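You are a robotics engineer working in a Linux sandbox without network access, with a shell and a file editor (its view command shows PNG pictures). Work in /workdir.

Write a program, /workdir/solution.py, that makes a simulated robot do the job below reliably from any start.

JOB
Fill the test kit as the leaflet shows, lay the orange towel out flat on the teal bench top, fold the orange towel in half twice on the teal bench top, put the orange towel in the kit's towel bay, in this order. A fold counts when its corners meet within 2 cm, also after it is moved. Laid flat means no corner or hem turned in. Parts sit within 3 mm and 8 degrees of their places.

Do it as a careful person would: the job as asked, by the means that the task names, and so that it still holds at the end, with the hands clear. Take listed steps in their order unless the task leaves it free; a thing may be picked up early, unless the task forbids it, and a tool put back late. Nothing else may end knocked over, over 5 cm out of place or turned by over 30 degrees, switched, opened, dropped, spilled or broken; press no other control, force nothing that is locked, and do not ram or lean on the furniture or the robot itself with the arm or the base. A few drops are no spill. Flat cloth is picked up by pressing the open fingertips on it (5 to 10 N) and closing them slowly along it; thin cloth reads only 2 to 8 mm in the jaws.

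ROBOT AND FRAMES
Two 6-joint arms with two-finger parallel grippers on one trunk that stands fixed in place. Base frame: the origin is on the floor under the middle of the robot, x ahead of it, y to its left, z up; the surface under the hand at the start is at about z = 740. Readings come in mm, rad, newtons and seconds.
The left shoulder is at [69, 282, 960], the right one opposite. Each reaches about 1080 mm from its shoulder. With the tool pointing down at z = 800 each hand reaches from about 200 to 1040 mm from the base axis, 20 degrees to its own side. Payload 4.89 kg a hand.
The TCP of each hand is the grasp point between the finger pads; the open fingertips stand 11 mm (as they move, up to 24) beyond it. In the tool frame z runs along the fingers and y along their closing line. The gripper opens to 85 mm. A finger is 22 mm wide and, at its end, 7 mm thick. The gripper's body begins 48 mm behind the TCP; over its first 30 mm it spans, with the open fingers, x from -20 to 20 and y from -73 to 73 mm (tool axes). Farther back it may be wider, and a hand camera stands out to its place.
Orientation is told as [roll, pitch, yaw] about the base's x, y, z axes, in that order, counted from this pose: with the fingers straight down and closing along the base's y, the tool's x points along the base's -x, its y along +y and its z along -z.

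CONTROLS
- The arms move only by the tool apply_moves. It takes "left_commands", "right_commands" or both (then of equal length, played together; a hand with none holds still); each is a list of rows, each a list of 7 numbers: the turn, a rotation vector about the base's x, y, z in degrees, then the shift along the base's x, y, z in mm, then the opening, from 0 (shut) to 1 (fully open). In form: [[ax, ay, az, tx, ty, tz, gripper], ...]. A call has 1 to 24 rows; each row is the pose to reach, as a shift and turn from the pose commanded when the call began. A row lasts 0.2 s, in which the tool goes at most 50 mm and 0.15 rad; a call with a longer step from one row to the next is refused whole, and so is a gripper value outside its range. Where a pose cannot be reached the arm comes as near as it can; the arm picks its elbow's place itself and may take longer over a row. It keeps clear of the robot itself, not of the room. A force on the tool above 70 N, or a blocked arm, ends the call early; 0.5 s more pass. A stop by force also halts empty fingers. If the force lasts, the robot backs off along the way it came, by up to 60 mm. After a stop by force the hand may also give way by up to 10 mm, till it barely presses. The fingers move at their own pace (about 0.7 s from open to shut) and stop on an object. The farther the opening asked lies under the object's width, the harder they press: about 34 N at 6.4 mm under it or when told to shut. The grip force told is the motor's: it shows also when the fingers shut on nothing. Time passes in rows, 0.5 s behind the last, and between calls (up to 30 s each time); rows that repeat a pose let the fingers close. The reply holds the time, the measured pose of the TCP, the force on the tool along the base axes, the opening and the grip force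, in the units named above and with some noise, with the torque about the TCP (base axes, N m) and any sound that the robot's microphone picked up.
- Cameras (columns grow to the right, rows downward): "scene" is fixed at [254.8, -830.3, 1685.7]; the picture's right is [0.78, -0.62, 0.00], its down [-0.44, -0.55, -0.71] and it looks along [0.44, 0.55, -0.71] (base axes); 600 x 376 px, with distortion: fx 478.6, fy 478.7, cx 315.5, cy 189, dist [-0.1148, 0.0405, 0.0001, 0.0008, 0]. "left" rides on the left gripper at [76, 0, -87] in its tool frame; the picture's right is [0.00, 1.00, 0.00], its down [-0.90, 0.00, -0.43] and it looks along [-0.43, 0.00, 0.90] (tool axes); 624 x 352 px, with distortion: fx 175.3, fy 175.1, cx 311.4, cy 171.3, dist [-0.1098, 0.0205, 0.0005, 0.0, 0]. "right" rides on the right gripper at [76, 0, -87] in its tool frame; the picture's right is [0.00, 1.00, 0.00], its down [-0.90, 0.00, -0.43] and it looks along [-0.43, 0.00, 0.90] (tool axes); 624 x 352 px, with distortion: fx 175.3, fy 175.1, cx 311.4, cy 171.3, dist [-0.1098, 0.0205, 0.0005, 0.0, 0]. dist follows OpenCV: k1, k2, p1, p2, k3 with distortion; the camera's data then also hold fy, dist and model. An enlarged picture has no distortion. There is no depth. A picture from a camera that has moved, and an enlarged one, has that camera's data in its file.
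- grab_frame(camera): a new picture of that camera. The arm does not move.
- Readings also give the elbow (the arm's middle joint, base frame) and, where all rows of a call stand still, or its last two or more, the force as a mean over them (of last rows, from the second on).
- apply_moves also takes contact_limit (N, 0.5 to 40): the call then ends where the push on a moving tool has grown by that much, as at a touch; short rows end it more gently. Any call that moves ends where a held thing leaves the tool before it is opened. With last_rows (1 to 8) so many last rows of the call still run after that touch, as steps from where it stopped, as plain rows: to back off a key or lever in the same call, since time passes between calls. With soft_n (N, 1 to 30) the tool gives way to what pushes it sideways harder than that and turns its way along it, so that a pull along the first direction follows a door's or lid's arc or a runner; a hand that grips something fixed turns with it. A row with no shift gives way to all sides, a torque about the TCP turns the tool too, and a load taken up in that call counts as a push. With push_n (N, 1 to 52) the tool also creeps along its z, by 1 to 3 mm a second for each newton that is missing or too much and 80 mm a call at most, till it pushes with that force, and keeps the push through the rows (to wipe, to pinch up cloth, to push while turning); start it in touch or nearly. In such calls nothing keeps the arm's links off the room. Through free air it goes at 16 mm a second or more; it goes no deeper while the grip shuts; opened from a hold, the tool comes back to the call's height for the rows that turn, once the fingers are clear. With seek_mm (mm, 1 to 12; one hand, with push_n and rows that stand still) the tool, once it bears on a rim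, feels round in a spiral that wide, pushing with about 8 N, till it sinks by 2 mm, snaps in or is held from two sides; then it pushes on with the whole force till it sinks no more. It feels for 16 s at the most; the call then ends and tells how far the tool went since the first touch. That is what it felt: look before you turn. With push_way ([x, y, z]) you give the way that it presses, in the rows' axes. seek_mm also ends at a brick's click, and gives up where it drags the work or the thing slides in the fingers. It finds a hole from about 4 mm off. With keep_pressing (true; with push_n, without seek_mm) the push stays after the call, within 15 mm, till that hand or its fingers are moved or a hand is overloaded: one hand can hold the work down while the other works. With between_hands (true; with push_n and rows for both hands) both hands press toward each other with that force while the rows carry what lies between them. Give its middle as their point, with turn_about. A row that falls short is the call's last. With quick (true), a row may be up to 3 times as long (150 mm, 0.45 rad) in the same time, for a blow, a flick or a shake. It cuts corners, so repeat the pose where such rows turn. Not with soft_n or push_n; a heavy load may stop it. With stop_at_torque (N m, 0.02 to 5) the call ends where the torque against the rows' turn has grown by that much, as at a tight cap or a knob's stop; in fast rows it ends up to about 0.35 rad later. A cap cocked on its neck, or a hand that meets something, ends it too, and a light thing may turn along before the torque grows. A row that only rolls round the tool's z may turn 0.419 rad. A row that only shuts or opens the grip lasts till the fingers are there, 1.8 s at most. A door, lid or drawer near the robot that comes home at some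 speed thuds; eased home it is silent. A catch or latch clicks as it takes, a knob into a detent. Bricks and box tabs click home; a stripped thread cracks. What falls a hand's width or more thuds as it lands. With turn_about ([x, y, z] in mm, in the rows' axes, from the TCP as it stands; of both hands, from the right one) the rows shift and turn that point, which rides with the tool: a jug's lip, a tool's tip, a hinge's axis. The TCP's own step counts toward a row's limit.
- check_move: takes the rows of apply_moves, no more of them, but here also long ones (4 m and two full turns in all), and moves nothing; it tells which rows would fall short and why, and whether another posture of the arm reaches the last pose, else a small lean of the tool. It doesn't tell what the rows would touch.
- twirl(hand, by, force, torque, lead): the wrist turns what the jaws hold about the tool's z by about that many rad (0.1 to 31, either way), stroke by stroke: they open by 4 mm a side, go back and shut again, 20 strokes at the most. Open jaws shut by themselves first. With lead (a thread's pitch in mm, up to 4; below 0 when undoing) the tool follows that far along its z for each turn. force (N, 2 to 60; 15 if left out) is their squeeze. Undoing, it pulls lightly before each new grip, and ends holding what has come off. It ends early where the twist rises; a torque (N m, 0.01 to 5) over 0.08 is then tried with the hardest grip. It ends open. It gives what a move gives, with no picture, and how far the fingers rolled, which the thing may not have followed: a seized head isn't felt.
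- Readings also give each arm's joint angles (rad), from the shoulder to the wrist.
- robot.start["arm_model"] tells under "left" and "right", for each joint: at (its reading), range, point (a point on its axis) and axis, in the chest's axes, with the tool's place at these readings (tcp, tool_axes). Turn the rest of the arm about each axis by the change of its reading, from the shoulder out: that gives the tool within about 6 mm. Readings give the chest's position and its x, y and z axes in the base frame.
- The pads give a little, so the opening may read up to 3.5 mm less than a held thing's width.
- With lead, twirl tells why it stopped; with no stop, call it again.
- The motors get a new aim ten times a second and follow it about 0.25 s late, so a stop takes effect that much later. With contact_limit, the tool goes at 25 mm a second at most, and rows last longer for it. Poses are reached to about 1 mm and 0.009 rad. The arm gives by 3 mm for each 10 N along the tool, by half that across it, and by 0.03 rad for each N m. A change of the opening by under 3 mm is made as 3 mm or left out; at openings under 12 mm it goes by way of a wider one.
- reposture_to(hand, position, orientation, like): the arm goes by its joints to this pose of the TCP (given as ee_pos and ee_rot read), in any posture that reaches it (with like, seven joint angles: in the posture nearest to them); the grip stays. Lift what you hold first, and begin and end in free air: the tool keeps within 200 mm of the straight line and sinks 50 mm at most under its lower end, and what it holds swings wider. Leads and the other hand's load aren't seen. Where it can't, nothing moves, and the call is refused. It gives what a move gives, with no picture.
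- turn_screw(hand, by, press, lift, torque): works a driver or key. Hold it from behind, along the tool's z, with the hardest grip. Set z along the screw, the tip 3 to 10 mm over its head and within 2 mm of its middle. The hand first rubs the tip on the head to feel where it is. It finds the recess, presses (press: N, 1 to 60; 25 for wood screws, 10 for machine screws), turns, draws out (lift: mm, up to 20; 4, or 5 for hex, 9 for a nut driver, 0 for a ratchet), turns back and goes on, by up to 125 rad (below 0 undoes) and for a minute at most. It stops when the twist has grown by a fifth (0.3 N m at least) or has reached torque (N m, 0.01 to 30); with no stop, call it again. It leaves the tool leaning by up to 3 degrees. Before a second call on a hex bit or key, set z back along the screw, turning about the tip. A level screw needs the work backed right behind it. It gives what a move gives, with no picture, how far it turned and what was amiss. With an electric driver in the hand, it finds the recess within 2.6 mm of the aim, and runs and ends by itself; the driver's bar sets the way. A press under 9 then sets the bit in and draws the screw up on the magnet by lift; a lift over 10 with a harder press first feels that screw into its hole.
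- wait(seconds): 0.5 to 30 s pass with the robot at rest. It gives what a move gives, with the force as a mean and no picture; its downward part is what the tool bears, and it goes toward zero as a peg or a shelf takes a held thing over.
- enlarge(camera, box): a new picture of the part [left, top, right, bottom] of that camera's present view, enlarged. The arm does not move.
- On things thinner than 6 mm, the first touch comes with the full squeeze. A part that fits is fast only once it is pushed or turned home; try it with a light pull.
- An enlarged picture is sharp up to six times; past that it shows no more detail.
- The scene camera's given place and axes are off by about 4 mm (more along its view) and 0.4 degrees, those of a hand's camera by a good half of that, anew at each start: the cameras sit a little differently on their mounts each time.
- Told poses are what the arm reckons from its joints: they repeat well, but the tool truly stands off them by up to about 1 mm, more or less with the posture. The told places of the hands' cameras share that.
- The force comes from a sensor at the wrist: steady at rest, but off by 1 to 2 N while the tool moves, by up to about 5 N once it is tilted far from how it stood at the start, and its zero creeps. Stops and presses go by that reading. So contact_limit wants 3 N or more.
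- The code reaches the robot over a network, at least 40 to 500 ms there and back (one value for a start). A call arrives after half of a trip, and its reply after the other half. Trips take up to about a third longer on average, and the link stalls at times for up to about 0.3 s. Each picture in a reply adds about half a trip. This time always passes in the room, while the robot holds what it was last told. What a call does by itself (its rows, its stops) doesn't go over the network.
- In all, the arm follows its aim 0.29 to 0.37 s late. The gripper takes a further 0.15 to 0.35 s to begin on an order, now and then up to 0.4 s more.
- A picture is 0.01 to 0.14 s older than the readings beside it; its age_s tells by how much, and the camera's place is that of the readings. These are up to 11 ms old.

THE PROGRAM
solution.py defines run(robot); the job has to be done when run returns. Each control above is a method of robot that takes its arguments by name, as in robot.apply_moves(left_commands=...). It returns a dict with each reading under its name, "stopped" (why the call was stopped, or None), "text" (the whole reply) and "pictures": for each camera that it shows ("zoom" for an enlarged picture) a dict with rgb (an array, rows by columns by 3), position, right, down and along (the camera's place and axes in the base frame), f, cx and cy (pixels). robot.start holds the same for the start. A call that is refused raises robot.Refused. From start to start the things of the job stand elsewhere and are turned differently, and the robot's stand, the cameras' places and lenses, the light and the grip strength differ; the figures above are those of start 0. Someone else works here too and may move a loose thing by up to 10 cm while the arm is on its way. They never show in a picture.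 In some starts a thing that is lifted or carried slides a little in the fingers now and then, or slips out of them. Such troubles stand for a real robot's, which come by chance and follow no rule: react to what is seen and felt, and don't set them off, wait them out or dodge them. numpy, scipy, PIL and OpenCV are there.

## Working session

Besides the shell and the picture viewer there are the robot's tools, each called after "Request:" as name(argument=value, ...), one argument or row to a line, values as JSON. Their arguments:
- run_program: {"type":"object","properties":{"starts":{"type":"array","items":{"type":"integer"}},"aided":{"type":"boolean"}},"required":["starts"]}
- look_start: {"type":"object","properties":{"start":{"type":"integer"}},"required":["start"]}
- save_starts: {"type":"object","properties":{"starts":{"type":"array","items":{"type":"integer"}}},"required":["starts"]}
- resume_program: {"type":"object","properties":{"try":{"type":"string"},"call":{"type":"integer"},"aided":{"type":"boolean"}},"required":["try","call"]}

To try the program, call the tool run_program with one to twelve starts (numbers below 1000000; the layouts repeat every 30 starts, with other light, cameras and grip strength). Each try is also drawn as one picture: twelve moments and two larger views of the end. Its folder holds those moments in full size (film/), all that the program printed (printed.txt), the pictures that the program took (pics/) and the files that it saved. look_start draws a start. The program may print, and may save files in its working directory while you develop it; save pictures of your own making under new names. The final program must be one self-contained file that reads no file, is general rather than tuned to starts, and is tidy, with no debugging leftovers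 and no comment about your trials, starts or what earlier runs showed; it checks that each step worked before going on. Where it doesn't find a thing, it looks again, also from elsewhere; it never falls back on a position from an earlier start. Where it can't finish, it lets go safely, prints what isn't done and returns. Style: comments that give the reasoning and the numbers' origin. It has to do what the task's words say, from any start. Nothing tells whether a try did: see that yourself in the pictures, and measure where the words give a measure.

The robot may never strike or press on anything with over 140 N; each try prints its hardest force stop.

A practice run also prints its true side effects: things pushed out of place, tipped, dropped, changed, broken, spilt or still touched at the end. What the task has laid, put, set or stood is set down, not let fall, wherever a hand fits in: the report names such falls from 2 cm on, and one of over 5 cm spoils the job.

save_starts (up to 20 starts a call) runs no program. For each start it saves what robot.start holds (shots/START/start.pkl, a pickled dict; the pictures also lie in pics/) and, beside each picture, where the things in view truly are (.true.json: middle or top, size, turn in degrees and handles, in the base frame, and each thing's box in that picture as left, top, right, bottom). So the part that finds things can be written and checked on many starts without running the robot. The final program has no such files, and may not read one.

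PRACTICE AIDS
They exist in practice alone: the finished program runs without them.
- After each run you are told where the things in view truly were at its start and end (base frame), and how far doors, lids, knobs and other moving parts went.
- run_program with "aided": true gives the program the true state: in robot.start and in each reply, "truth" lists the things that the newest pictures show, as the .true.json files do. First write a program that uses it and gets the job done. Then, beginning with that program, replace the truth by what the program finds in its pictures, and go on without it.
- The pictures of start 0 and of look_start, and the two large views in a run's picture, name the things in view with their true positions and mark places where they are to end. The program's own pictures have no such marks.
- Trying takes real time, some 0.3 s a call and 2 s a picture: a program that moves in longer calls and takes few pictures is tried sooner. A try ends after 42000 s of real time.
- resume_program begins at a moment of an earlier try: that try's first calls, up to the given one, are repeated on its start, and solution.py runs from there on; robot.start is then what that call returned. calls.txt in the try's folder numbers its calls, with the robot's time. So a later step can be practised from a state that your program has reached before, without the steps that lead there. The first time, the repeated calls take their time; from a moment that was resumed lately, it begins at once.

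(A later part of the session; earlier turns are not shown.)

View /workdir/out/a.png

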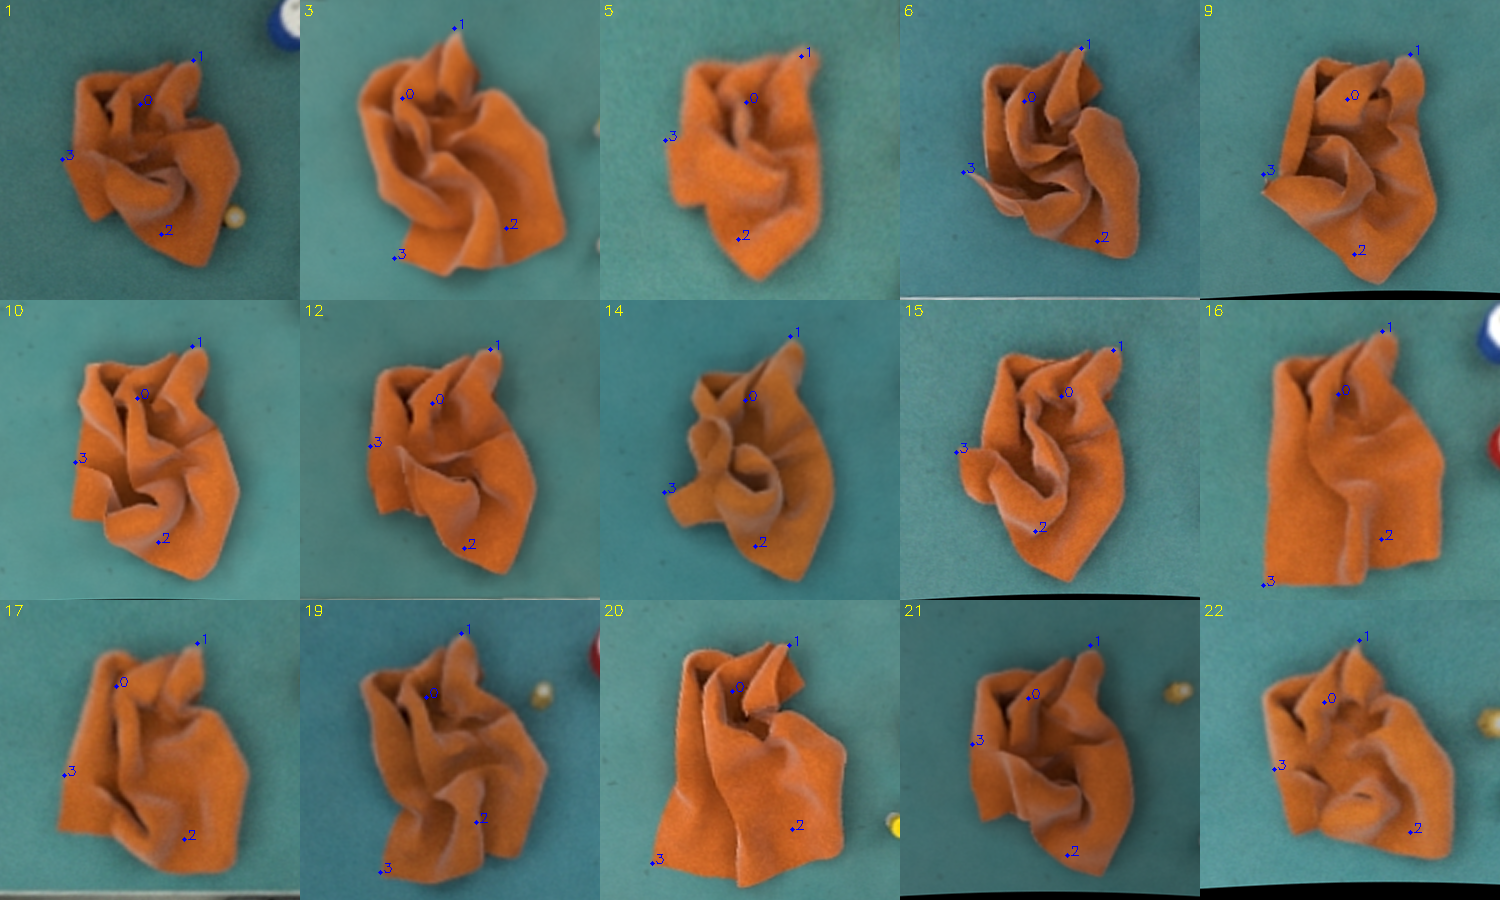

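```bash
cd /workdir && ls && cat src/10_motion.py src/20_vision.py
```

```text
dev
out
pics
runs
shots
solution.py
src
start0
import cv2
import numpy as np
from scipy import ndimage
from scipy.optimize import least_squares
from scipy.spatial.transform import Rotation

HANDS = ("left", "right")
BENCH = 740.0                          # height of the bench top
FULL_OPENING = 85.0
TOOL_DOWN = np.diag([-1.0, 1.0, -1.0])  # tool axes at roll = pitch = yaw = 0
UP = np.array([0.0, 0.0, 1.0])


class Unfinished(Exception):
    """A step could not be brought about; the text says which."""


def facing(yaw=0.0, pitch=0.0, roll=0.0):
    """Tool axes for angles in degrees."""
    return Rotation.from_euler("xyz", [roll, pitch, yaw], degrees=True).as_matrix() @ TOOL_DOWN


def heading(angle):
    return np.array([np.cos(np.radians(angle)), np.sin(np.radians(angle))])


def angle_of(vector):
    return float(np.degrees(np.arctan2(vector[1], vector[0])))


def wrapped(angle, period=360.0):
    return (angle + period / 2) % period - period / 2


def turned(points, angle):
    c, s = heading(angle)
    return np.asarray(points, float) @ np.array([[c, s], [-s, c]])


def unit(vector):
    return vector / max(np.linalg.norm(vector), 1e-9)


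def at(xy, z):
    """Ground-plan points lifted to a height."""
    xy = np.asarray(xy, float)[..., :2]
    return np.concatenate([xy, np.broadcast_to(z, xy.shape[:-1])[..., None]], -1)


def tip_length(opening):
    """How far the fingertips stand beyond the TCP: they swing on 57 mm links, 24 mm out when shut."""
    return np.sqrt(57.15 ** 2 - (opening / 2 - 5) ** 2) - 32.9


class Arms:
    """Moves in absolute poses. A goal is (position, axes, opening in mm); None keeps a value."""

    def __init__(self, robot):
        self.robot = robot
        self.reply = robot.start
        self.aim = {h: (self.position(h), self.axes(h)) for h in HANDS}
        self.opening = {h: 0.0 if self.reply[h + "_grip_force"] > 5 else min(self.width(h), FULL_OPENING)
                        for h in HANDS}

    def position(self, hand):
        return np.array(self.reply[hand + "_ee_pos"], float)

    def axes(self, hand):
        return Rotation.from_euler("xyz", self.reply[hand + "_ee_rot"]).as_matrix() @ TOOL_DOWN

    def yaw(self, hand):
        return angle_of(self.aim[hand][1][:, 1]) - 90.0

    def width(self, hand):
        return self.reply[hand + "_grip_width"]

    def force(self, hand):
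        return np.array(self.reply.get(hand + "_mean force", self.reply[hand + "_force"]), float)

    def move(self, step=48.0, options=None, **goals):
        """Goes through the goals in straight lines, the hands in step. Returns why it stopped, or None."""
        goals = {h: g if isinstance(g, list) else [g] for h, g in goals.items()}
        now = {h: (*self.aim[h], self.opening[h]) for h in goals}
        paths = {h: [] for h in goals}
        for leg in zip(*goals.values()):
            ends = {h: tuple(old if new is None else new for old, new in zip(now[h], goal))
                    for h, goal in zip(goals, leg)}
            shifts = {h: np.asarray(ends[h][0], float) - now[h][0] for h in goals}
            turns = {h: Rotation.from_matrix(ends[h][1] @ now[h][1].T).as_rotvec() for h in goals}
            count = 1
            for h in goals:
                if min(abs(now[h][1][2, 2]), abs(ends[h][1][2, 2])) > 0.7:
                    # The wrist cannot pass through a half turn, so it must turn by way of yaw 0.
                    a, b = (wrapped(angle_of(pose[1][:, 1]) - 90.0) for pose in (now[h], ends[h]))
                    if abs(b - a) > 175 and turns[h][2] * (b - a) < 0:
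                        turns[h] -= 2 * np.pi * unit(turns[h])
                # A row may turn 0.15 rad, or 0.419 rad when it does nothing but roll.
                rolls = not shifts[h].any() and np.linalg.norm(np.cross(turns[h], now[h][1][:, 2])) < 1e-4
                count = max(count, int(np.ceil(np.linalg.norm(shifts[h]) / step)),
                            int(np.ceil(np.linalg.norm(turns[h]) / (0.36 if rolls else 0.145))))
            for h in goals:
                paths[h] += [(now[h][0] + shifts[h] * part,
                              Rotation.from_rotvec(turns[h] * part).as_matrix() @ now[h][1], ends[h][2])
                             for part in np.arange(1, count + 1) / count]
                now[h] = paths[h][-1]
        return self.play(paths, options or {})

    def play(self, paths, options):
        length = len(next(iter(paths.values())))
        for first in range(0, length, 24):
            commands = {}
            for h, path in paths.items():
                position, axes = self.aim[h]
                commands[h + "_commands"] = [
                    [*Rotation.from_matrix(a @ axes.T).as_rotvec(degrees=True).tolist(), *(p - position).tolist(),
                     float(np.clip(opening / FULL_OPENING, 0, 1))] for p, a, opening in path[first:first + 24]]
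            self.reply = self.robot.apply_moves(**commands, **options)
            for h, path in paths.items():
                position, axes, self.opening[h] = path[first:first + 24][-1]
                # Stops, presses and rows that fall short leave the aim where the tool is.
                if self.reply["stopped"] or "push_n" in options or np.linalg.norm(self.position(h) - position) > 3:
                    position, axes = self.position(h), self.axes(h)
                self.aim[h] = (position, axes)
            if self.reply["stopped"]:
                return self.reply["stopped"]
        return None

    def grip(self, **openings):
        return self.move(**{h: (None, None, opening) for h, opening in openings.items()})

    def above(self, hand, height):
        """The point at that height straight over the hand, or its own place if that is higher."""
        position = self.aim[hand][0]
        return at(position, max(height, position[2]))


# ---------------------------------------------------------------- cameras

TEAL = np.array([78.0, 130.0, 128.0])   # the bench colour that every picture is balanced to
WIDE = [112, 0, 512, 226]               # boxes to enlarge: all of the view above the fingers,
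MIDDLE = [162, 20, 462, 190]            # the stretch straight under the camera,
CLOSE = [207, 100, 417, 218]            # and the stretch under the fingers


class View:
    """One picture with its geometry. mount is the camera's error: shift (mm) and turn (rad) in its own axes."""

    def __init__(self, picture, mount, gain=1.0):
        self.rgb = np.clip(picture["rgb"] * gain, 0, 255).astype(np.uint8)
        self.told_place = np.array(picture["position"], float)
        self.told_axes = np.array([picture["right"], picture["down"], picture["along"]], float)
        self.focal = picture["f"]
        self.centre = np.array([picture["cx"], picture["cy"]], float)
        self.remount(mount)

    def remount(self, mount):
        self.place = self.told_place + mount[:3] @ self.told_axes
        self.axes = Rotation.from_rotvec(mount[3:]).as_matrix() @ self.told_axes

    def pixels(self, points):
        local = (np.asarray(points, float) - self.place) @ self.axes.T
        return local[..., :2] / np.maximum(local[..., 2:], 1e-3) * self.focal + self.centre

    def rays(self, pixels):
        return at((np.asarray(pixels, float) - self.centre) / self.focal, 1.0) @ self.axes

    def on_plane(self, pixels, z):
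        rays = self.rays(pixels)
        return (self.place + rays * ((z - self.place[2]) / rays[..., 2])[..., None])[..., :2]

    def shows(self, points, margin=2):
        pixels = self.pixels(points)
        return ((pixels > margin) & (pixels < np.array(self.rgb.shape[1::-1]) - 1 - margin)).all(-1)

    def sample(self, field, points):
        pixels = self.pixels(points)
        return ndimage.map_coordinates(field, [pixels[..., 1], pixels[..., 0]], order=1, mode="nearest")


class Plan:
    """A view redrawn to scale on a level plane: columns run along x, rows along y."""

    def __init__(self, view, low, high, z, grain):
        self.low, self.grain, self.z = np.asarray(low, float), grain, z
        grid = at(np.stack(np.meshgrid(np.arange(low[0], high[0], grain), np.arange(low[1], high[1], grain)), -1), z)
        pixels = view.pixels(grid).astype(np.float32)
        self.seen = view.shows(grid, 0)
        self.rgb = cv2.remap(view.rgb, pixels[..., 0], pixels[..., 1], cv2.INTER_LINEAR)

    def point(self, cell):
        return self.low + np.asarray(cell, float) * self.grain

    def cell(self, point):
        return (np.asarray(point, float)[..., :2] - self.low) / self.grain

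    def disc(self, diameter):
        size = int(diameter / self.grain) | 1
        return cv2.getStructuringElement(cv2.MORPH_ELLIPSE, (size, size))

    def sample(self, field, points):
        cells = self.cell(points)
        return ndimage.map_coordinates(field, [cells[..., 1], cells[..., 0]], order=1, mode="nearest")


# Hue (OpenCV's 0..180), least saturation and least brightness. Measured hues: orange 11, brass 21,
# yellow 28, teal 90; the limits lie half way between neighbours.
COLOURS = {"teal": (76, 104, 58, 25), "orange": (3, 16, 95, 35), "brass": (17, 24, 75, 60),
           "yellow": (25, 37, 100, 100)}


def coloured(rgb, name):
    low, high, saturation, brightness = COLOURS[name]
    return cv2.inRange(cv2.cvtColor(rgb, cv2.COLOR_RGB2HSV), (low, saturation, brightness), (high, 255, 255)) // 255


def warmth(rgb):
    """Red minus blue: high on brass, yellow and orange, about zero on grey, negative on the bench."""
    return rgb[..., 0].astype(np.float32) - rgb[..., 2]


def whiteness(rgb):
    return rgb.min(-1).astype(np.float32)


def circle(radius, count=48):
    return radius * heading(np.arange(count) * 360.0 / count).T


def rim_pixels(view, field, centre, radius, z, span):
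    """Where the field rises most steeply, going outward across an expected circle."""
    radii = radius + np.linspace(-span, span, 41)
    points = at(centre + circle(1.0)[:, None] * radii[:, None], z)
    points = points[view.shows(points).all(1)]
    slope = ndimage.gaussian_filter1d(view.sample(field, points), max(1.0, 8.0 / span), axis=1, order=1)
    return view.pixels(points[np.arange(len(points)), slope.argmax(1)])


def fit_circle(view, field, centre, radius, z, spans, keep=None):
    """Centre of a level circle of known size, and the share of its rim that agrees."""
    share = 0.0
    for span in spans:
        points = view.on_plane(rim_pixels(view, field, centre, radius, z, span), z)
        if keep is not None:
            points = points[keep(points - centre)]
        if len(points) < 12:
            return centre, 0.0
        fit = least_squares(lambda c: np.linalg.norm(points - c, axis=1) - radius, centre, loss="cauchy", f_scale=0.4)
        centre, share = fit.x, float(np.mean(np.abs(fit.fun) < 0.8))
    return centre, share


class Eyes:
    """The hand cameras, each with its own colour balance and mount error."""

    def __init__(self, robot):
        self.robot = robot
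        self.mount = {h: np.zeros(6) for h in HANDS}
        self.gain = {h: np.ones(3) for h in HANDS}

    def look(self, hand, box):
        picture = self.robot.enlarge(camera=hand, box=box)["pictures"]["zoom"]
        bench = picture["rgb"][coloured(picture["rgb"], "teal") > 0]
        if len(bench) > 0.25 * picture["rgb"][..., 0].size:
            self.gain[hand] = TEAL / np.median(bench[::7], axis=0)
        return View(picture, self.mount[hand], self.gain[hand])
```

```bash
cd /workdir && cat src/30_kit_vision.py src/40_kit.py
```

```text
# ---------------------------------------------------------------- the kit and its parts

# Heights were felt with the arm, sizes measured in calibrated pictures. The case's frame has its origin in
# the green pocket, with x toward the towel bay.
FOAM = BENCH + 24
POCKET_FLOOR = BENCH + 12
CASE_OUTLINE = ((-93, -108), (235, 108))
FOAM_OUTLINE = ((-88, -103), (39, 103))
BAY_MIDDLE = np.array([135.0, 0.0])

# kind: height, outer radius, width where it is gripped
PARTS = {"red": (30, 26, 52), "green": (30, 26, 52), "blue": (30, 26, 52),
         "large": (32, 16, 22.5), "medium": (32, 13.5, 18.9), "small": (32, 11, 15.1),
         "coupling": (36, 10, 19.5)}
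GAUGES = ("red", "green", "blue")
ADAPTERS = ("large", "medium", "small")

# In the leaflet's order: kind, place in the case, radius of the pocket.
POCKETS = [("red", (0, -68), 26.6), ("green", (0, 0), 26.6), ("blue", (0, 68), 26.6),
           ("large", (-65, -82), 16.7), ("medium", (-65, -15), 14.2), ("small", (-65, 52), 11.75),
           ("coupling", (-65, -48), 9.75), ("coupling", (-65, 18), 9.75), ("coupling", (-65, 84), 9.75)]

DIAL_RADIUS, DIAL_HEIGHT = 21.7, 29.0
NEEDLE_ANGLE = 135.0     # of the resting needle when the dial reads upright from the front of the case
HEXAGON_ANGLE = 90.0     # the leaflet shows the adapters' corners pointing along the row


class Case:
    def __init__(self, origin, yaw):
        self.origin, self.yaw = np.asarray(origin, float), float(yaw)

    def point(self, local):
        return self.origin + turned(local, self.yaw)

    def covers(self, point, margin=0.0):
        local = turned(point - self.origin, -self.yaw)
        return bool((local > np.array(CASE_OUTLINE[0]) - margin).all()
                    and (local < np.array(CASE_OUTLINE[1]) + margin).all())


def find_case(view):
    """Matches the case's drawing (pale foam with dark pockets, bench all round it) to a view from high up."""
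    plan = Plan(view, view.place[:2] - (380, 620), view.place[:2] + (480, 620), FOAM, 3.0)
    hsv = cv2.cvtColor(plan.rgb, cv2.COLOR_RGB2HSV)
    foam = ((hsv[..., 1] < 45) & (hsv[..., 2] > 105) & (hsv[..., 2] < 200)).astype(np.float32)
    teal = np.where(plan.seen, coloured(plan.rgb, "teal"), 0.5).astype(np.float32)
    offsets = np.stack(np.meshgrid(np.arange(-60, 100), np.arange(-80, 80)), -1) * plan.grain

    def within(local, outline, margin=0):
        return ((local > np.array(outline[0]) - margin) & (local < np.array(outline[1]) + margin)).all(-1)

    def contrast(field, plus, minus):
        kernel = (plus / plus.sum() - minus / minus.sum()).astype(np.float32)
        return cv2.filter2D(field, -1, kernel, anchor=(60, 80), borderType=cv2.BORDER_REPLICATE)

    def match(yaw):
        local = turned(offsets, -yaw)
        holes = np.any([np.linalg.norm(local - place, axis=-1) < radius for _, place, radius in POCKETS], axis=0)
        block = within(local, FOAM_OUTLINE)
        walls = within(local, FOAM_OUTLINE, 7) & ~block
        box = within(local, CASE_OUTLINE)
        score = (contrast(foam, block & ~holes, holes | walls)
                 + contrast(teal, within(local, CASE_OUTLINE, 24) & ~box, box))
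        _, best, _, cell = cv2.minMaxLoc(score)
        return best, yaw, cell

    rough = max(match(yaw) for yaw in range(-28, 29, 7))[1]
    score, yaw, cell = max(match(rough + change) for change in (-3, -1.5, 0, 1.5, 3))
    return Case(plan.point(cell), yaw) if score > 0.9 else None


def pocket_rims(view, case, numbers, span):
    field = whiteness(view.rgb)
    return [(n, rim_pixels(view, field, case.point(POCKETS[n][1]), POCKETS[n][2], FOAM, span)) for n in numbers]


def rim_errors(view, case, rims):
    errors = [np.linalg.norm(view.on_plane(pixels, FOAM) - case.point(POCKETS[n][1]), axis=1) - POCKETS[n][2]
              for n, pixels in rims]
    # Blur makes all dark holes look smaller alike.
    pooled = np.concatenate(errors)
    shrink = np.clip(pooled, -1.5, 1.0).mean() if len(pooled) else 0.0
    return [e - shrink for e in errors]


def refine_case(view, case, empty, spans=(6, 2.5)):
    """Fits the case to the rims of its empty pockets; also gives the share of each rim that agrees."""
    for span in spans:
        rims = pocket_rims(view, case, empty, span)
        before = case.yaw

        def errors(q):
            # With one pocket left the yaw is not observable, so it is held lightly where it was.
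            return np.concatenate(rim_errors(view, Case(q[:2], q[2]), rims) + [[0.3 * (q[2] - before)]])

        q = np.array([*case.origin, case.yaw])
        for scale in (span / 3, 0.4):
            q = least_squares(errors, q, loss="cauchy", f_scale=scale).x
        case = Case(q[:2], q[2])
    return case, {n: np.sum(np.abs(e) < 0.8) / 48 for n, e in zip(empty, rim_errors(view, case, rims))}


def fit_mount(views, case):
    """The camera's mount error that makes all views of the empty pockets agree, and the case's place.

    The pockets leave only 0.75 mm a side while the mount is off by several mm. Views from opposite wrist
    angles separate the mount's shift from the case's place, and the pockets' spacing fixes the height.
    """
    everything = range(len(POCKETS))
    rims = [pocket_rims(view, refine_case(view, case, everything, (7, 3))[0], everything, 2.0) for view in views]
    spread = np.array([3, 3, 3, 0.005, 0.005, 0.005])

    def errors(q):
        found = [0.3 * q[:6]]
        for view, seen in zip(views, rims):
            view.remount(q[:6] * spread)
            # A far view has coarser pixels and counts for less.
            found += [e * 200 / (view.place[2] - FOAM) for e in rim_errors(view, Case(q[6:8], q[8]), seen)]
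        return np.concatenate(found)

    fit = least_squares(errors, [0] * 6 + [*case.origin, case.yaw], loss="soft_l1", f_scale=0.4)
    errors(fit.x)
    return fit.x[:6] * spread, Case(fit.x[6:8], fit.x[8]), float(np.median(np.abs(fit.fun)))


class Part:
    """A part standing with its foot at the height base; turn is its needle's or hexagon's angle, if known."""

    def __init__(self, kind, place, base=BENCH, turn=None):
        self.kind, self.place, self.base, self.turn = kind, np.asarray(place, float), base, turn
        self.height, self.radius, self.width = PARTS[kind]


def family(kind):
    """Adapters are told apart for sure only from close by."""
    return "adapter" if kind in ADAPTERS else kind


def adapter_outline(view, part, turn, plan):
    """The adapter's silhouette: a hexagon 12 mm high under a slightly tapering stub."""
    hexagon = part.place + turned(circle(part.radius, 6), turn)
    stub = [at(part.place + circle(part.width / 2 + grow, 20), part.base + z) for grow, z in ((0.3, 12), (-0.5, 32))]
    mask = np.zeros(plan.seen.shape, np.uint8)
    for solid in ([at(hexagon, part.base), at(hexagon, part.base + 12)], stub):
        cells = plan.cell(view.on_plane(view.pixels(np.vstack(solid)), plan.z))
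        cv2.fillConvexPoly(mask, cv2.convexHull(np.round(cells * 16).astype(np.int32)), 1, shift=4)
    return mask


def filled(mask):
    return ndimage.binary_fill_holes(mask).astype(np.uint8)


def spot_parts(view, low, high, base=BENCH):
    """The parts in a stretch of the view, each to within a few mm."""
    plan = Plan(view, low, high, base + 30, 1.0)
    parts = []
    white = ((whiteness(plan.rgb) > 165) & plan.seen).astype(np.float32)
    distance = np.linalg.norm(np.mgrid[-27:28, -27:28], axis=0)
    face, ring = distance < 19, (distance > 23) & (distance < 26)
    dial = cv2.filter2D(white, -1, (face / face.sum() - ring / ring.sum()).astype(np.float32))
    for _ in range(6):
        _, score, _, cell = cv2.minMaxLoc(dial)
        if score < 0.45:
            break
        cv2.circle(dial, cell, 40, 0, -1)
        place = plan.point(cell)
        tint = [np.median(plan.sample(plan.rgb[..., c].astype(float), place + circle(24.5))) for c in range(3)]
        if np.ptp(tint) > 18 and max(tint) - np.median(tint) > 10:
            parts.append(Part(GAUGES[int(np.argmax(tint))], place, base))

    teal = coloured(plan.rgb, "teal")
    for colour, middle in (("yellow", 28), ("brass", 13)):
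        mask = filled(cv2.morphologyEx(coloured(plan.rgb, colour), cv2.MORPH_CLOSE, plan.disc(3)))
        count, labels, stats, centres = cv2.connectedComponentsWithStats(
            cv2.morphologyEx(mask, cv2.MORPH_OPEN, plan.disc(9)))
        for n in range(1, count):
            area = stats[n, cv2.CC_STAT_AREA]
            if not 130 < area < 1700:
                continue
            # The leaflet's drawings and the floor's markings have the same colours, but no bench round them.
            if base == BENCH and plan.sample(teal, plan.point(centres[n]) + circle(26)).mean() < 0.25:
                continue
            place = view.on_plane(view.pixels(at(plan.point(centres[n]), plan.z)), base + middle)
            if colour == "yellow":
                parts.append(Part("coupling", place, base))
            else:
                # Blur thins the mask by about a tenth of its area.
                parts.append(min((Part(kind, place, base) for kind in ADAPTERS),
                                 key=lambda p: abs(0.9 * adapter_outline(view, p, 0, plan).sum() - area)))
    return parts


def needle_angle(view, place, z):
    redness = view.rgb[..., 0] - view.rgb[..., 1:].mean(-1)
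    spokes = at(place + circle(1.0, 180)[:, None] * np.arange(4, 15)[:, None], z)
    tint = ndimage.gaussian_filter1d(view.sample(redness, spokes).mean(1), 1.5, mode="wrap")
    return 2.0 * tint.argmax() if tint.max() - np.median(tint) > 5 else None


def measure_part(view, rough):
    """A part's exact place, size and turn from a close view; None unless it stands there upright."""
    top = rough.base + rough.height
    if rough.kind in GAUGES:
        z = rough.base + DIAL_HEIGHT
        place, share = fit_circle(view, -whiteness(view.rgb), rough.place, DIAL_RADIUS, z, (4, 2))
        return Part(rough.kind, place, rough.base, needle_angle(view, place, z)) if share > 0.6 else None
    if rough.kind == "coupling":
        # Only on the side away from the camera does the cap's top edge stand against the background.
        away = unit(rough.place - view.place[:2])
        place, share = fit_circle(view, -warmth(view.rgb), rough.place, 9.4, top, (6, 2.5),
                                  keep=lambda offsets: offsets @ away > -1)
        return Part("coupling", place, rough.base) if share > 0.6 else None

    plan = Plan(view, rough.place - 40, rough.place + 40, top, 0.4)
    brass = cv2.morphologyEx((warmth(plan.rgb) > 22).astype(np.uint8), cv2.MORPH_OPEN, plan.disc(1.2))
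    count, _, stats, centres = cv2.connectedComponentsWithStats(filled(brass) - brass)
    bores = [(plan.point(centres[n]), np.sqrt(stats[n, cv2.CC_STAT_AREA] / np.pi) * plan.grain)
             for n in range(1, count)]
    bores = [(place, radius) for place, radius in bores if 2 < radius < 7 and np.linalg.norm(place - rough.place) < 12]
    if not bores:
        return None
    place = min(bores, key=lambda bore: np.linalg.norm(bore[0] - rough.place))[0]
    # Other warm things beside it would spoil the match, so only the largest outline's surroundings count.
    near = cv2.dilate(adapter_outline(view, Part("large", place, rough.base), 0, plan), plan.disc(7))
    brass = filled(brass) & near & (1 - coloured(plan.rgb, "orange"))

    def overlap(kind, turn):
        outline = adapter_outline(view, Part(kind, place, rough.base), turn, plan)
        return (outline & brass).sum() / (outline | brass).sum(), kind, turn

    share, kind, turn = max(overlap(kind, turn) for kind in ADAPTERS for turn in range(0, 60, 10))
    share, kind, turn = max(overlap(kind, turn + change) for change in range(-8, 9, 2))
    return Part(kind, place, rough.base, turn) if share > 0.75 else None


# ---------------------------------------------------------------- filling the kit

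CLEAR = 1050.0     # a TCP this high passes over the leaflet (265 mm tall)
OVERLAP = 13.0     # parts are held by this much of their top, so the fingers stay above the case's rim
CAMERA_ARM = 76.0  # the camera rides this far behind the TCP
# Places to search from. From the first the camera takes in most of what the right hand can reach.
LOOKOUTS = [(540, -250, 1130), (450, -420, 1130), (650, -330, 1180), (540, -50, 1130)]


def finger_room(place, yaw, opening, obstacles):
    """Least gap between the two fingers (22 mm wide, 7 thick) and the obstacles, given as (place, radius)."""
    room = 99.0
    for centre, radius in obstacles:
        along, across = np.abs(turned(centre - place, -yaw))
        room = min(room, np.hypot(max(along - 11, 0), max(abs(across - opening / 2 - 3.5) - 3.5, 0)) - radius)
    return room


class Kit:
    """The right hand fills the case, pocket by pocket."""

    def __init__(self, arms, eyes):
        self.arms, self.eyes = arms, eyes
        self.case = None
        self.loose = []
        self.empty = list(range(len(POCKETS)))

    def go(self, *goals, **settings):
        return self.arms.move(right=list(goals), **settings)

    def look(self, box):
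        return self.eyes.look("right", box)

    def rise_to(self, position, opening=None):
        """Up first where the hand is low, so that it never sweeps over the parts or into the leaflet."""
        self.go((self.arms.above("right", 880), None, None), (np.array(position, float), facing(), opening))

    def locate_case(self, opening=FULL_OPENING):
        for lookout in LOOKOUTS:
            self.rise_to(lookout, opening)
            view = self.look(WIDE)
            case = find_case(view)
            if case is not None:
                self.case = refine_case(view, case, self.empty)[0] if len(self.empty) > 2 else case
                return view
        raise Unfinished("the kit's case is not to be seen")

    def calibrate(self):
        for _ in range(3):
            views = [self.locate_case()]
            middle = at(self.case.point((-28, 0)), FOAM + 110)
            self.go((middle, facing(-60), None))
            for yaw in (-90, 90):
                self.go((None, facing(yaw), None))
                views.append(self.look([152, 50, 472, 230]))
            mount, case, error = fit_mount(views, self.case)
            # The views disagree when the case was moved between them.
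            if error < 0.35 and np.abs(mount[:3]).max() < 9:
                self.eyes.mount["right"], self.case = mount, case
                return
        raise Unfinished("the views of the case do not agree")

    def survey(self, wanted):
        """Lists the loose parts, looking from several places until one of the wanted family shows."""
        for offset in ((150, 290), (230, 180), (120, 460), (150, 0)):
            self.rise_to(at(self.case.origin + offset, 1130), FULL_OPENING)
            view = self.look([142, 0, 482, 202] if offset == (150, 290) else WIDE)
            self.loose = [p for p in spot_parts(view, view.place[:2] - (220, 480), view.place[:2] + (320, 480))
                          if not self.case.covers(p.place)]
            if any(family(p.kind) == wanted for p in self.loose):
                return
        raise Unfinished(f"no {wanted} part is to be seen on the bench")

    def neighbours(self, part):
        return [(p.place, p.radius) for p in self.loose if np.linalg.norm(p.place - part.place) > 12]

    def choose_yaws(self, part, number):
        """Wrist angles for taking the part and for setting it in, such that it ends turned as the leaflet shows."""
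        seated = [(self.case.point(place), PARTS[kind][2] / 2) for n, (kind, place, _) in enumerate(POCKETS)
                  if n not in self.empty]
        pocket = self.case.point(POCKETS[number][1])
        yaws = np.arange(-120, 121, 2.0)
        taking = np.array([min(finger_room(part.place, y, part.width + 12, self.neighbours(part)), 8) for y in yaws])
        setting = np.array([min(finger_room(pocket, y, part.width + 7, seated), 5) for y in yaws])
        # Room for the fingers comes first, then the part's turn, then the least turning of the wrist. Beside
        # the leaflet, the gripper's wide side and the camera are kept from pointing at it.
        far = part.place[0] - self.case.origin[0] > 220
        cost = (np.abs(yaws - self.arms.yaw("right")) + 2 * far * np.maximum(np.abs(yaws) - 50, 0) - 150 * taking)
        cost = cost[:, None] - 150 * setting + np.abs(yaws - yaws[:, None]) + 0.3 * np.abs(yaws)
        if part.turn is not None:
            goal, period = (NEEDLE_ANGLE, 360) if part.kind in GAUGES else (HEXAGON_ANGLE, 60)
            miss = np.abs(wrapped(part.turn + yaws - yaws[:, None] - goal - self.case.yaw, period))
            cost = cost + np.minimum(100 * np.maximum(miss - 1, 0), 900)
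        take, put = np.unravel_index(cost.argmin(), cost.shape)
        return yaws[take], yaws[put]

    def approach(self, kind):
        """Hovers over a loose part of that kind and measures it there, since it may have been moved."""
        for _ in range(6):
            if not any(family(p.kind) == family(kind) for p in self.loose):
                self.survey(family(kind))
            rough = min((p for p in self.loose if family(p.kind) == family(kind)),
                        key=lambda p: (p.kind != kind, np.linalg.norm(p.place - self.case.origin)))
            self.go((at(rough.place, BENCH + 105), facing(np.clip(self.arms.yaw("right"), -50, 50)), rough.width + 12))
            view = self.look(CLOSE)
            near = [p for p in spot_parts(view, rough.place - 130, rough.place + 130) if not self.case.covers(p.place)]
            self.loose = near + [p for p in self.loose if p is not rough
                                 and all(np.linalg.norm(p.place - q.place) > 15 for q in near)]
            same = [p for p in near if family(p.kind) == family(kind)]
            found = min(same, key=lambda p: np.linalg.norm(p.place - rough.place), default=None)
            if found is None:
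                self.loose = []
            elif np.linalg.norm(found.place - rough.place) < 25:
                part = measure_part(view, found)
                if part is not None:
                    self.loose[self.loose.index(found)] = part
                    return part
        raise Unfinished(f"no upright {kind} part could be found")

    def take(self, part, yaw):
        """Grips the part and returns the TCP's height over its foot, or None if it was not gripped."""
        hold = part.height - OVERLAP + tip_length(part.width)
        over = at(part.place, part.base + hold + OVERLAP + 9)
        legs = [(None, facing(yaw), None)] if abs(yaw - self.arms.yaw("right")) > 20 else []
        self.go(*legs, (over, facing(yaw), part.width + 12))
        blocked = self.go((at(part.place, part.base + hold), None, None), options={"contact_limit": 5})
        if not blocked:
            self.arms.grip(right=0)
            if abs(self.arms.width("right") - part.width) < 2.5:
                return hold
        self.go((None, None, part.width + 14))
        self.go((self.arms.above("right", part.base + 105), None, None))
        return None

    def holding(self, part):
        return self.arms.width("right") > part.width - 4

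    def aim_at_pocket(self, part, number, yaw, hold):
        """Carries the part to the case and measures the pocket's place there; False if the part is lost."""
        # The seated parts stand up to 48 mm over the bench.
        height = BENCH + 53 + hold
        for _ in range(3):
            # Stopping short of the pocket keeps the part out of the camera's line to it.
            post = self.case.point(POCKETS[number][1]) + heading(yaw) * (POCKETS[number][2] + part.radius + 12)
            self.go((self.arms.above("right", height), None, None), (at(post, height), facing(yaw), None))
            if not self.holding(part):
                return False
            view = self.look([187, 50, 437, 236])
            self.trace("held", part, view, hold)
            case, shares = refine_case(view, self.case, self.empty)
            if shares[number] > 0.6:
                self.case = case
                return True
            self.locate_case(opening=None)
        raise Unfinished(f"the pocket for the {part.kind} part is not to be seen")

    def insert(self, part, number, hold):
        """Lowers the held part into its pocket; True if it went down to the pocket's floor."""
        pocket = self.case.point(POCKETS[number][1])
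        self.go((at(pocket, self.arms.aim["right"][0][2]), None, None), (at(pocket, FOAM + hold + 7), None, None))
        if not self.holding(part):
            return False
        # The arm stops up to a millimetre off its aim, more than the pocket allows; the way down makes up for it.
        miss = (self.arms.aim["right"][0] - self.arms.position("right"))[:2]
        self.go((at(pocket + miss, POCKET_FLOOR + hold - 3), None, None), step=4, options={"contact_limit": 4})
        self.trace("down", self.arms.position("right") - at(pocket, POCKET_FLOOR + hold))
        if self.arms.position("right")[2] - hold > POCKET_FLOOR + 5 and self.holding(part):
            self.go(*[(None, None, None)] * 3, options={"push_n": 6, "seek_mm": 4})
            self.trace("seek", self.arms.position("right") - at(pocket, POCKET_FLOOR + hold), self.arms.reply["stopped"])
        return self.arms.position("right")[2] - hold < POCKET_FLOOR + 5 and self.holding(part)

    def release(self, part, height):
        self.arms.grip(right=part.width + 7)
        self.go((self.arms.above("right", height), None, None))

    def is_seated(self, kind, number):
        """A part left on the foam or on a slant shows its top well off the pocket's middle."""
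        view = self.look(CLOSE)
        pocket = self.case.point(POCKETS[number][1])
        part = measure_part(view, Part(kind, pocket, POCKET_FLOOR))
        self.trace("seated", part and (part.kind, (part.place - pocket).round(1), part.turn))
        return part is not None and np.linalg.norm(part.place - pocket) < 3

    def fill(self):
        self.calibrate()
        for _ in range(len(POCKETS) + 10):
            if not self.empty:
                return
            part = self.approach(POCKETS[self.empty[0]][0])
            number = next((n for n in self.empty if POCKETS[n][0] == part.kind), None)
            if number is None:
                self.loose = []
                continue
            take_yaw, put_yaw = self.choose_yaws(part, number)
            self.trace("part", part.kind, part.place.round(1), part.turn, take_yaw, put_yaw)
            hold = self.take(part, take_yaw)
            if hold is None:
                continue
            self.loose.remove(part)
            if not self.aim_at_pocket(part, number, put_yaw, hold):
                self.trace("LOST", self.arms.reply["stopped"], self.arms.position("right"))
                self.go((self.arms.above("right", 880), None, FULL_OPENING))
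                self.look(WIDE)
                self.loose = []
                continue
            self.insert(part, number, hold)
            self.release(part, POCKET_FLOOR + 100)
            self.is_seated(part.kind, number)
            self.empty.remove(number)
        raise Unfinished("the kit is not full")
```

```bash
cd /workdir && ls dev runs && cat dev/build.py dev/main_kit.py dev/x0.py dev/x1.py dev/mont.py dev/t1.py dev/sheet.py
```

```text
dev:
base.py
build.py
cam.py
cols.py
dims.py
fitcase.py
lib.py
main_kit.py
mont.py
sheet.py
t1.py
t2.py
t3.py
x0.py
x1.py

runs:
002_start1
004_start7
005_start7
006_start7
007_start10
007_start11
007_start3
007_start8
008_start10
import glob,sys
src=''.join(open(f).read() for f in sorted(glob.glob('/workdir/src/*.py')))
open('/workdir/dev/lib.py','w').write(src)
for f in sys.argv[1:]: src+='\n\n'+open(f).read()
open('/workdir/solution.py','w').write(src)
compile(src,'solution.py','exec')
import time
T0=time.time()
def run(robot):
    arms,eyes=Arms(robot),Eyes(robot)
    real=robot.enlarge; last={}
    class R:
        def enlarge(s,**k):
            r=real(**k); last['truth']=r.get('truth',[]); return r
    eyes.robot=R()
    def trace(self,tag,*a):
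        if tag=='held':
            part,view,hold=a; p=arms.position('right'); q=measure_part(view,Part(part.kind,p[:2],p[2]-hold))
            t=[t for t in last['truth'] if 'centre' in t and t['centre'][2]>785 and t['size'][0]<60]
            a=(q and (q.place-p[:2]).round(1),[((np.array(x['centre'])-p+[0,0,hold-part.height/2]).round(1),x['tilt']) for x in t])
        print(tag,*a,'t',arms.reply['t'],round(time.time()-T0),flush=True)
    Kit.trace=trace
    arms.move(left=(np.array([480,470,1080.]),facing(),None))
    k=Kit(arms,eyes)
    try: k.fill()
    except Unfinished as e: print('UNFINISHED',e)
    print('mount',eyes.mount['right'].round(4).tolist(),k.case.origin,k.case.yaw)
    k.rise_to((500,-350,1080),85)
import time
T0=time.time()
class Dev:
    def __init__(s,robot):
        s.r=robot; s.arms=Arms(robot); s.eyes=Eyes(s); s.truth=robot.start.get('truth',[])
    def enlarge(s,**k):
        r=s.r.enlarge(**k); s.truth=r.get('truth',s.truth); return r
    def towel(s,tag=''):
        t=[t for t in s.truth if t['name']=='orange towel']
        if not t: print(tag,'no towel'); return None
        t=t[0]; print(tag,np.array(t['own_corners']).astype(int).tolist(),'open',t['lies_open'],'top',t['top_z'],{k:v for k,v in t.items() if k not in('name','own_corners','lies_open','top_z','corners','centre','box')} or '')
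        return np.array(t['own_corners'])
    def show(s,tag,*hands):
        a=s.arms
        print(tag,*[f"{h[0]} {a.position(h).round(1).tolist()} F{a.force(h).round(1).tolist()} w{a.width(h)}" for h in hands],(a.reply['stopped'] or '')[:60],a.reply['t'],round(time.time()-T0),flush=True)
    def pinch(s,w=36,push=7,rows=5,**hands):
        a=s.arms
        a.move(**{h:(at(p,BENCH+tip_length(w)+14),facing(y),w) for h,(p,y) in hands.items()})
        for h,(p,y) in hands.items():
            a.move(step=4,options={'contact_limit':4},**{h:(at(p,BENCH+tip_length(w)-4),None,None)}); s.show('touch',h)
        a.move(options={'push_n':push},**{h:[(None,None,o) for o in [w,*np.linspace(w,0,rows+1),0]] for h in hands}); s.show('pinched',*hands)
def run(robot):
    d=Dev(robot); a=d.arms; e=d.eyes
    a.move(left=((640,200,930),facing(),85))
    e.look('left',MIDDLE); C=d.towel('start')
    p=C[1][:2]+unit(C[:,:2].mean(0)-C[1][:2])*22
    a.move(left=(at(p,850),facing(),36))
    d.pinch(left=(p,0))
    e.look('left',CLOSE)
    a.move(left=[(at(p,850),None,None)]); d.show('lift','left'); e.look('left',MIDDLE); d.towel()
    a.move(left=((560,150,1230),facing(),None),right=((520,-200,1050),facing(90,-65),85)); d.show('hang','left','right')
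    e.look('right',WIDE); d.towel('hang')
    for y in (90,-90):
        a.move(left=(None,facing(y),None)); e.look('right',WIDE); d.towel('turn')
    robot.grab_frame(camera='scene')
    a.move(left=(None,facing(0),None))
    a.move(left=[((700,300,1190),None,None),((560,100,900),None,None),((460,-40,790),None,None)],step=35); d.show('drag','left')
    a.grip(left=50); a.move(left=[((460,-40,900),None,None),((600,120,1050),None,85)])
    e.look('left',WIDE); d.towel('laid')
import sys, glob, numpy as np, cv2, os
def mont(files,out,cols=3,w=624,h=352):
    ims=[]
    for f in files:
        im=cv2.imread(f) if isinstance(f,str) else f
        s=min(w/im.shape[1],h/im.shape[0]); im=cv2.resize(im,None,fx=s,fy=s,interpolation=cv2.INTER_AREA)
        c=np.zeros((h,w,3),np.uint8); c[:im.shape[0],:im.shape[1]]=im[:h,:w]
        if isinstance(f,str): cv2.putText(c,os.path.basename(f)[:-4],(4,16),0,0.5,(0,255,255),1)
        ims.append(c)
    while len(ims)%cols: ims.append(np.zeros_like(ims[0]))
    cv2.imwrite(out,np.vstack([np.hstack(ims[i:i+cols]) for i in range(0,len(ims),cols)]))
if __name__=='__main__':
    mont(sys.argv[2:],'/workdir/out/a.png',int(sys.argv[1]))
import sys,time; sys.path.insert(0,'/workdir/dev')
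from cam import loadpic; from lib import *
class Fake:
    def enlarge(s,**k): return {'pictures':{'zoom':loadpic(s.f)}}
F=Fake(); E=Eyes(F)
def V(f,h='right'): F.f=f; return E.look(h,None)
if __name__=='__main__':
    vs=[V(f'/workdir/runs/005_start7/pics/{n}_zoom.png') for n in('003','016','020')]
    t=time.time(); c=find_case(vs[0]); print(c.origin,c.yaw,time.time()-t)
    m,c,r=fit_mount(vs,c); print(m.round(4),c.origin,c.yaw,r,time.time()-t); E.mount['right']=m
    v=V('/workdir/runs/006_start7/pics/002_zoom.png'); t=time.time()
    ps=spot_parts(v,c.origin+(-130,110),c.origin+(330,560)); print([(p.kind,p.place.round()) for p in ps],time.time()-t)
    for n,tr in {'004':(489,105,92),'019':(728,89,164),'033':(627,0,179),'047':(414,-106,156),'061':(604,115,15),'073':(430,124,85),'086':(722,29,0),'099':(601,68,0),'110':(518,46,0)}.items():
        v=V(f'/workdir/runs/006_start7/pics/{n}_zoom.png'); t=time.time(); p0=np.array(tr[:2],float)
        ps=spot_parts(v,p0-110,p0+110); p=min(ps,key=lambda p:np.linalg.norm(p.place-p0)); q=measure_part(v,p)
        print(n,len(ps),p.kind,(p.place-p0).round(1),q and (q.kind,(q.place-p0).round(1),q.turn,tr[2]),round(time.time()-t,2))
import pickle, json, numpy as np, cv2, sys
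from PIL import Image
def load(s): return pickle.load(open(f'/workdir/shots/{s}/start.pkl','rb'))
def truth(s):
    out={}
    for c in ('scene','left','right'):
        for t in json.load(open(f'/workdir/shots/{s}/pics/000_{c}.true.json'))['things']:
            k=t['name']
            if k=='test coupling': k+=str(t['centre'])
            out[k]=t
    return out
if __name__=='__main__':
    for g in range(3):
        ims=[]
        for s in range(g*10,g*10+10):
            im=load(s)['pictures']['scene']['rgb'].copy()
            cv2.putText(im,str(s),(5,25),0,0.8,(255,255,0),2)
            ims.append(cv2.resize(im,(600,376)))
        ims+= [np.zeros_like(ims[0])]*2
        Image.fromarray(np.vstack([np.hstack(ims[i*3:i*3+3]) for i in range(4)])).save(f'/workdir/out/sheet{g}.png')
    for s in range(30):
        t=truth(s); d=load(s)
        print(s, 'L',d['left_ee_pos'],'R',d['right_ee_pos'], 'cam',d['pictures']['scene']['position'], d['pictures']['scene']['f'], d['pictures']['left']['f'])
        for k in ['teal bench top','test kit case',"kit's towel bay",'test kit leaflet','orange towel']:
            if k in t: print('    ',k,{a:b for a,b in t[k].items() if a not in('name','box','tilt')})
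        print('    ',[ (k[:8],v['centre'][:2],v['size'][0]) for k,v in t.items() if 'gauge' in k or 'adapt' in k or 'coupl' in k], [k for k in t if not any(w in k for w in ('gauge','adapt','coupl','towel','kit','bench'))])
```

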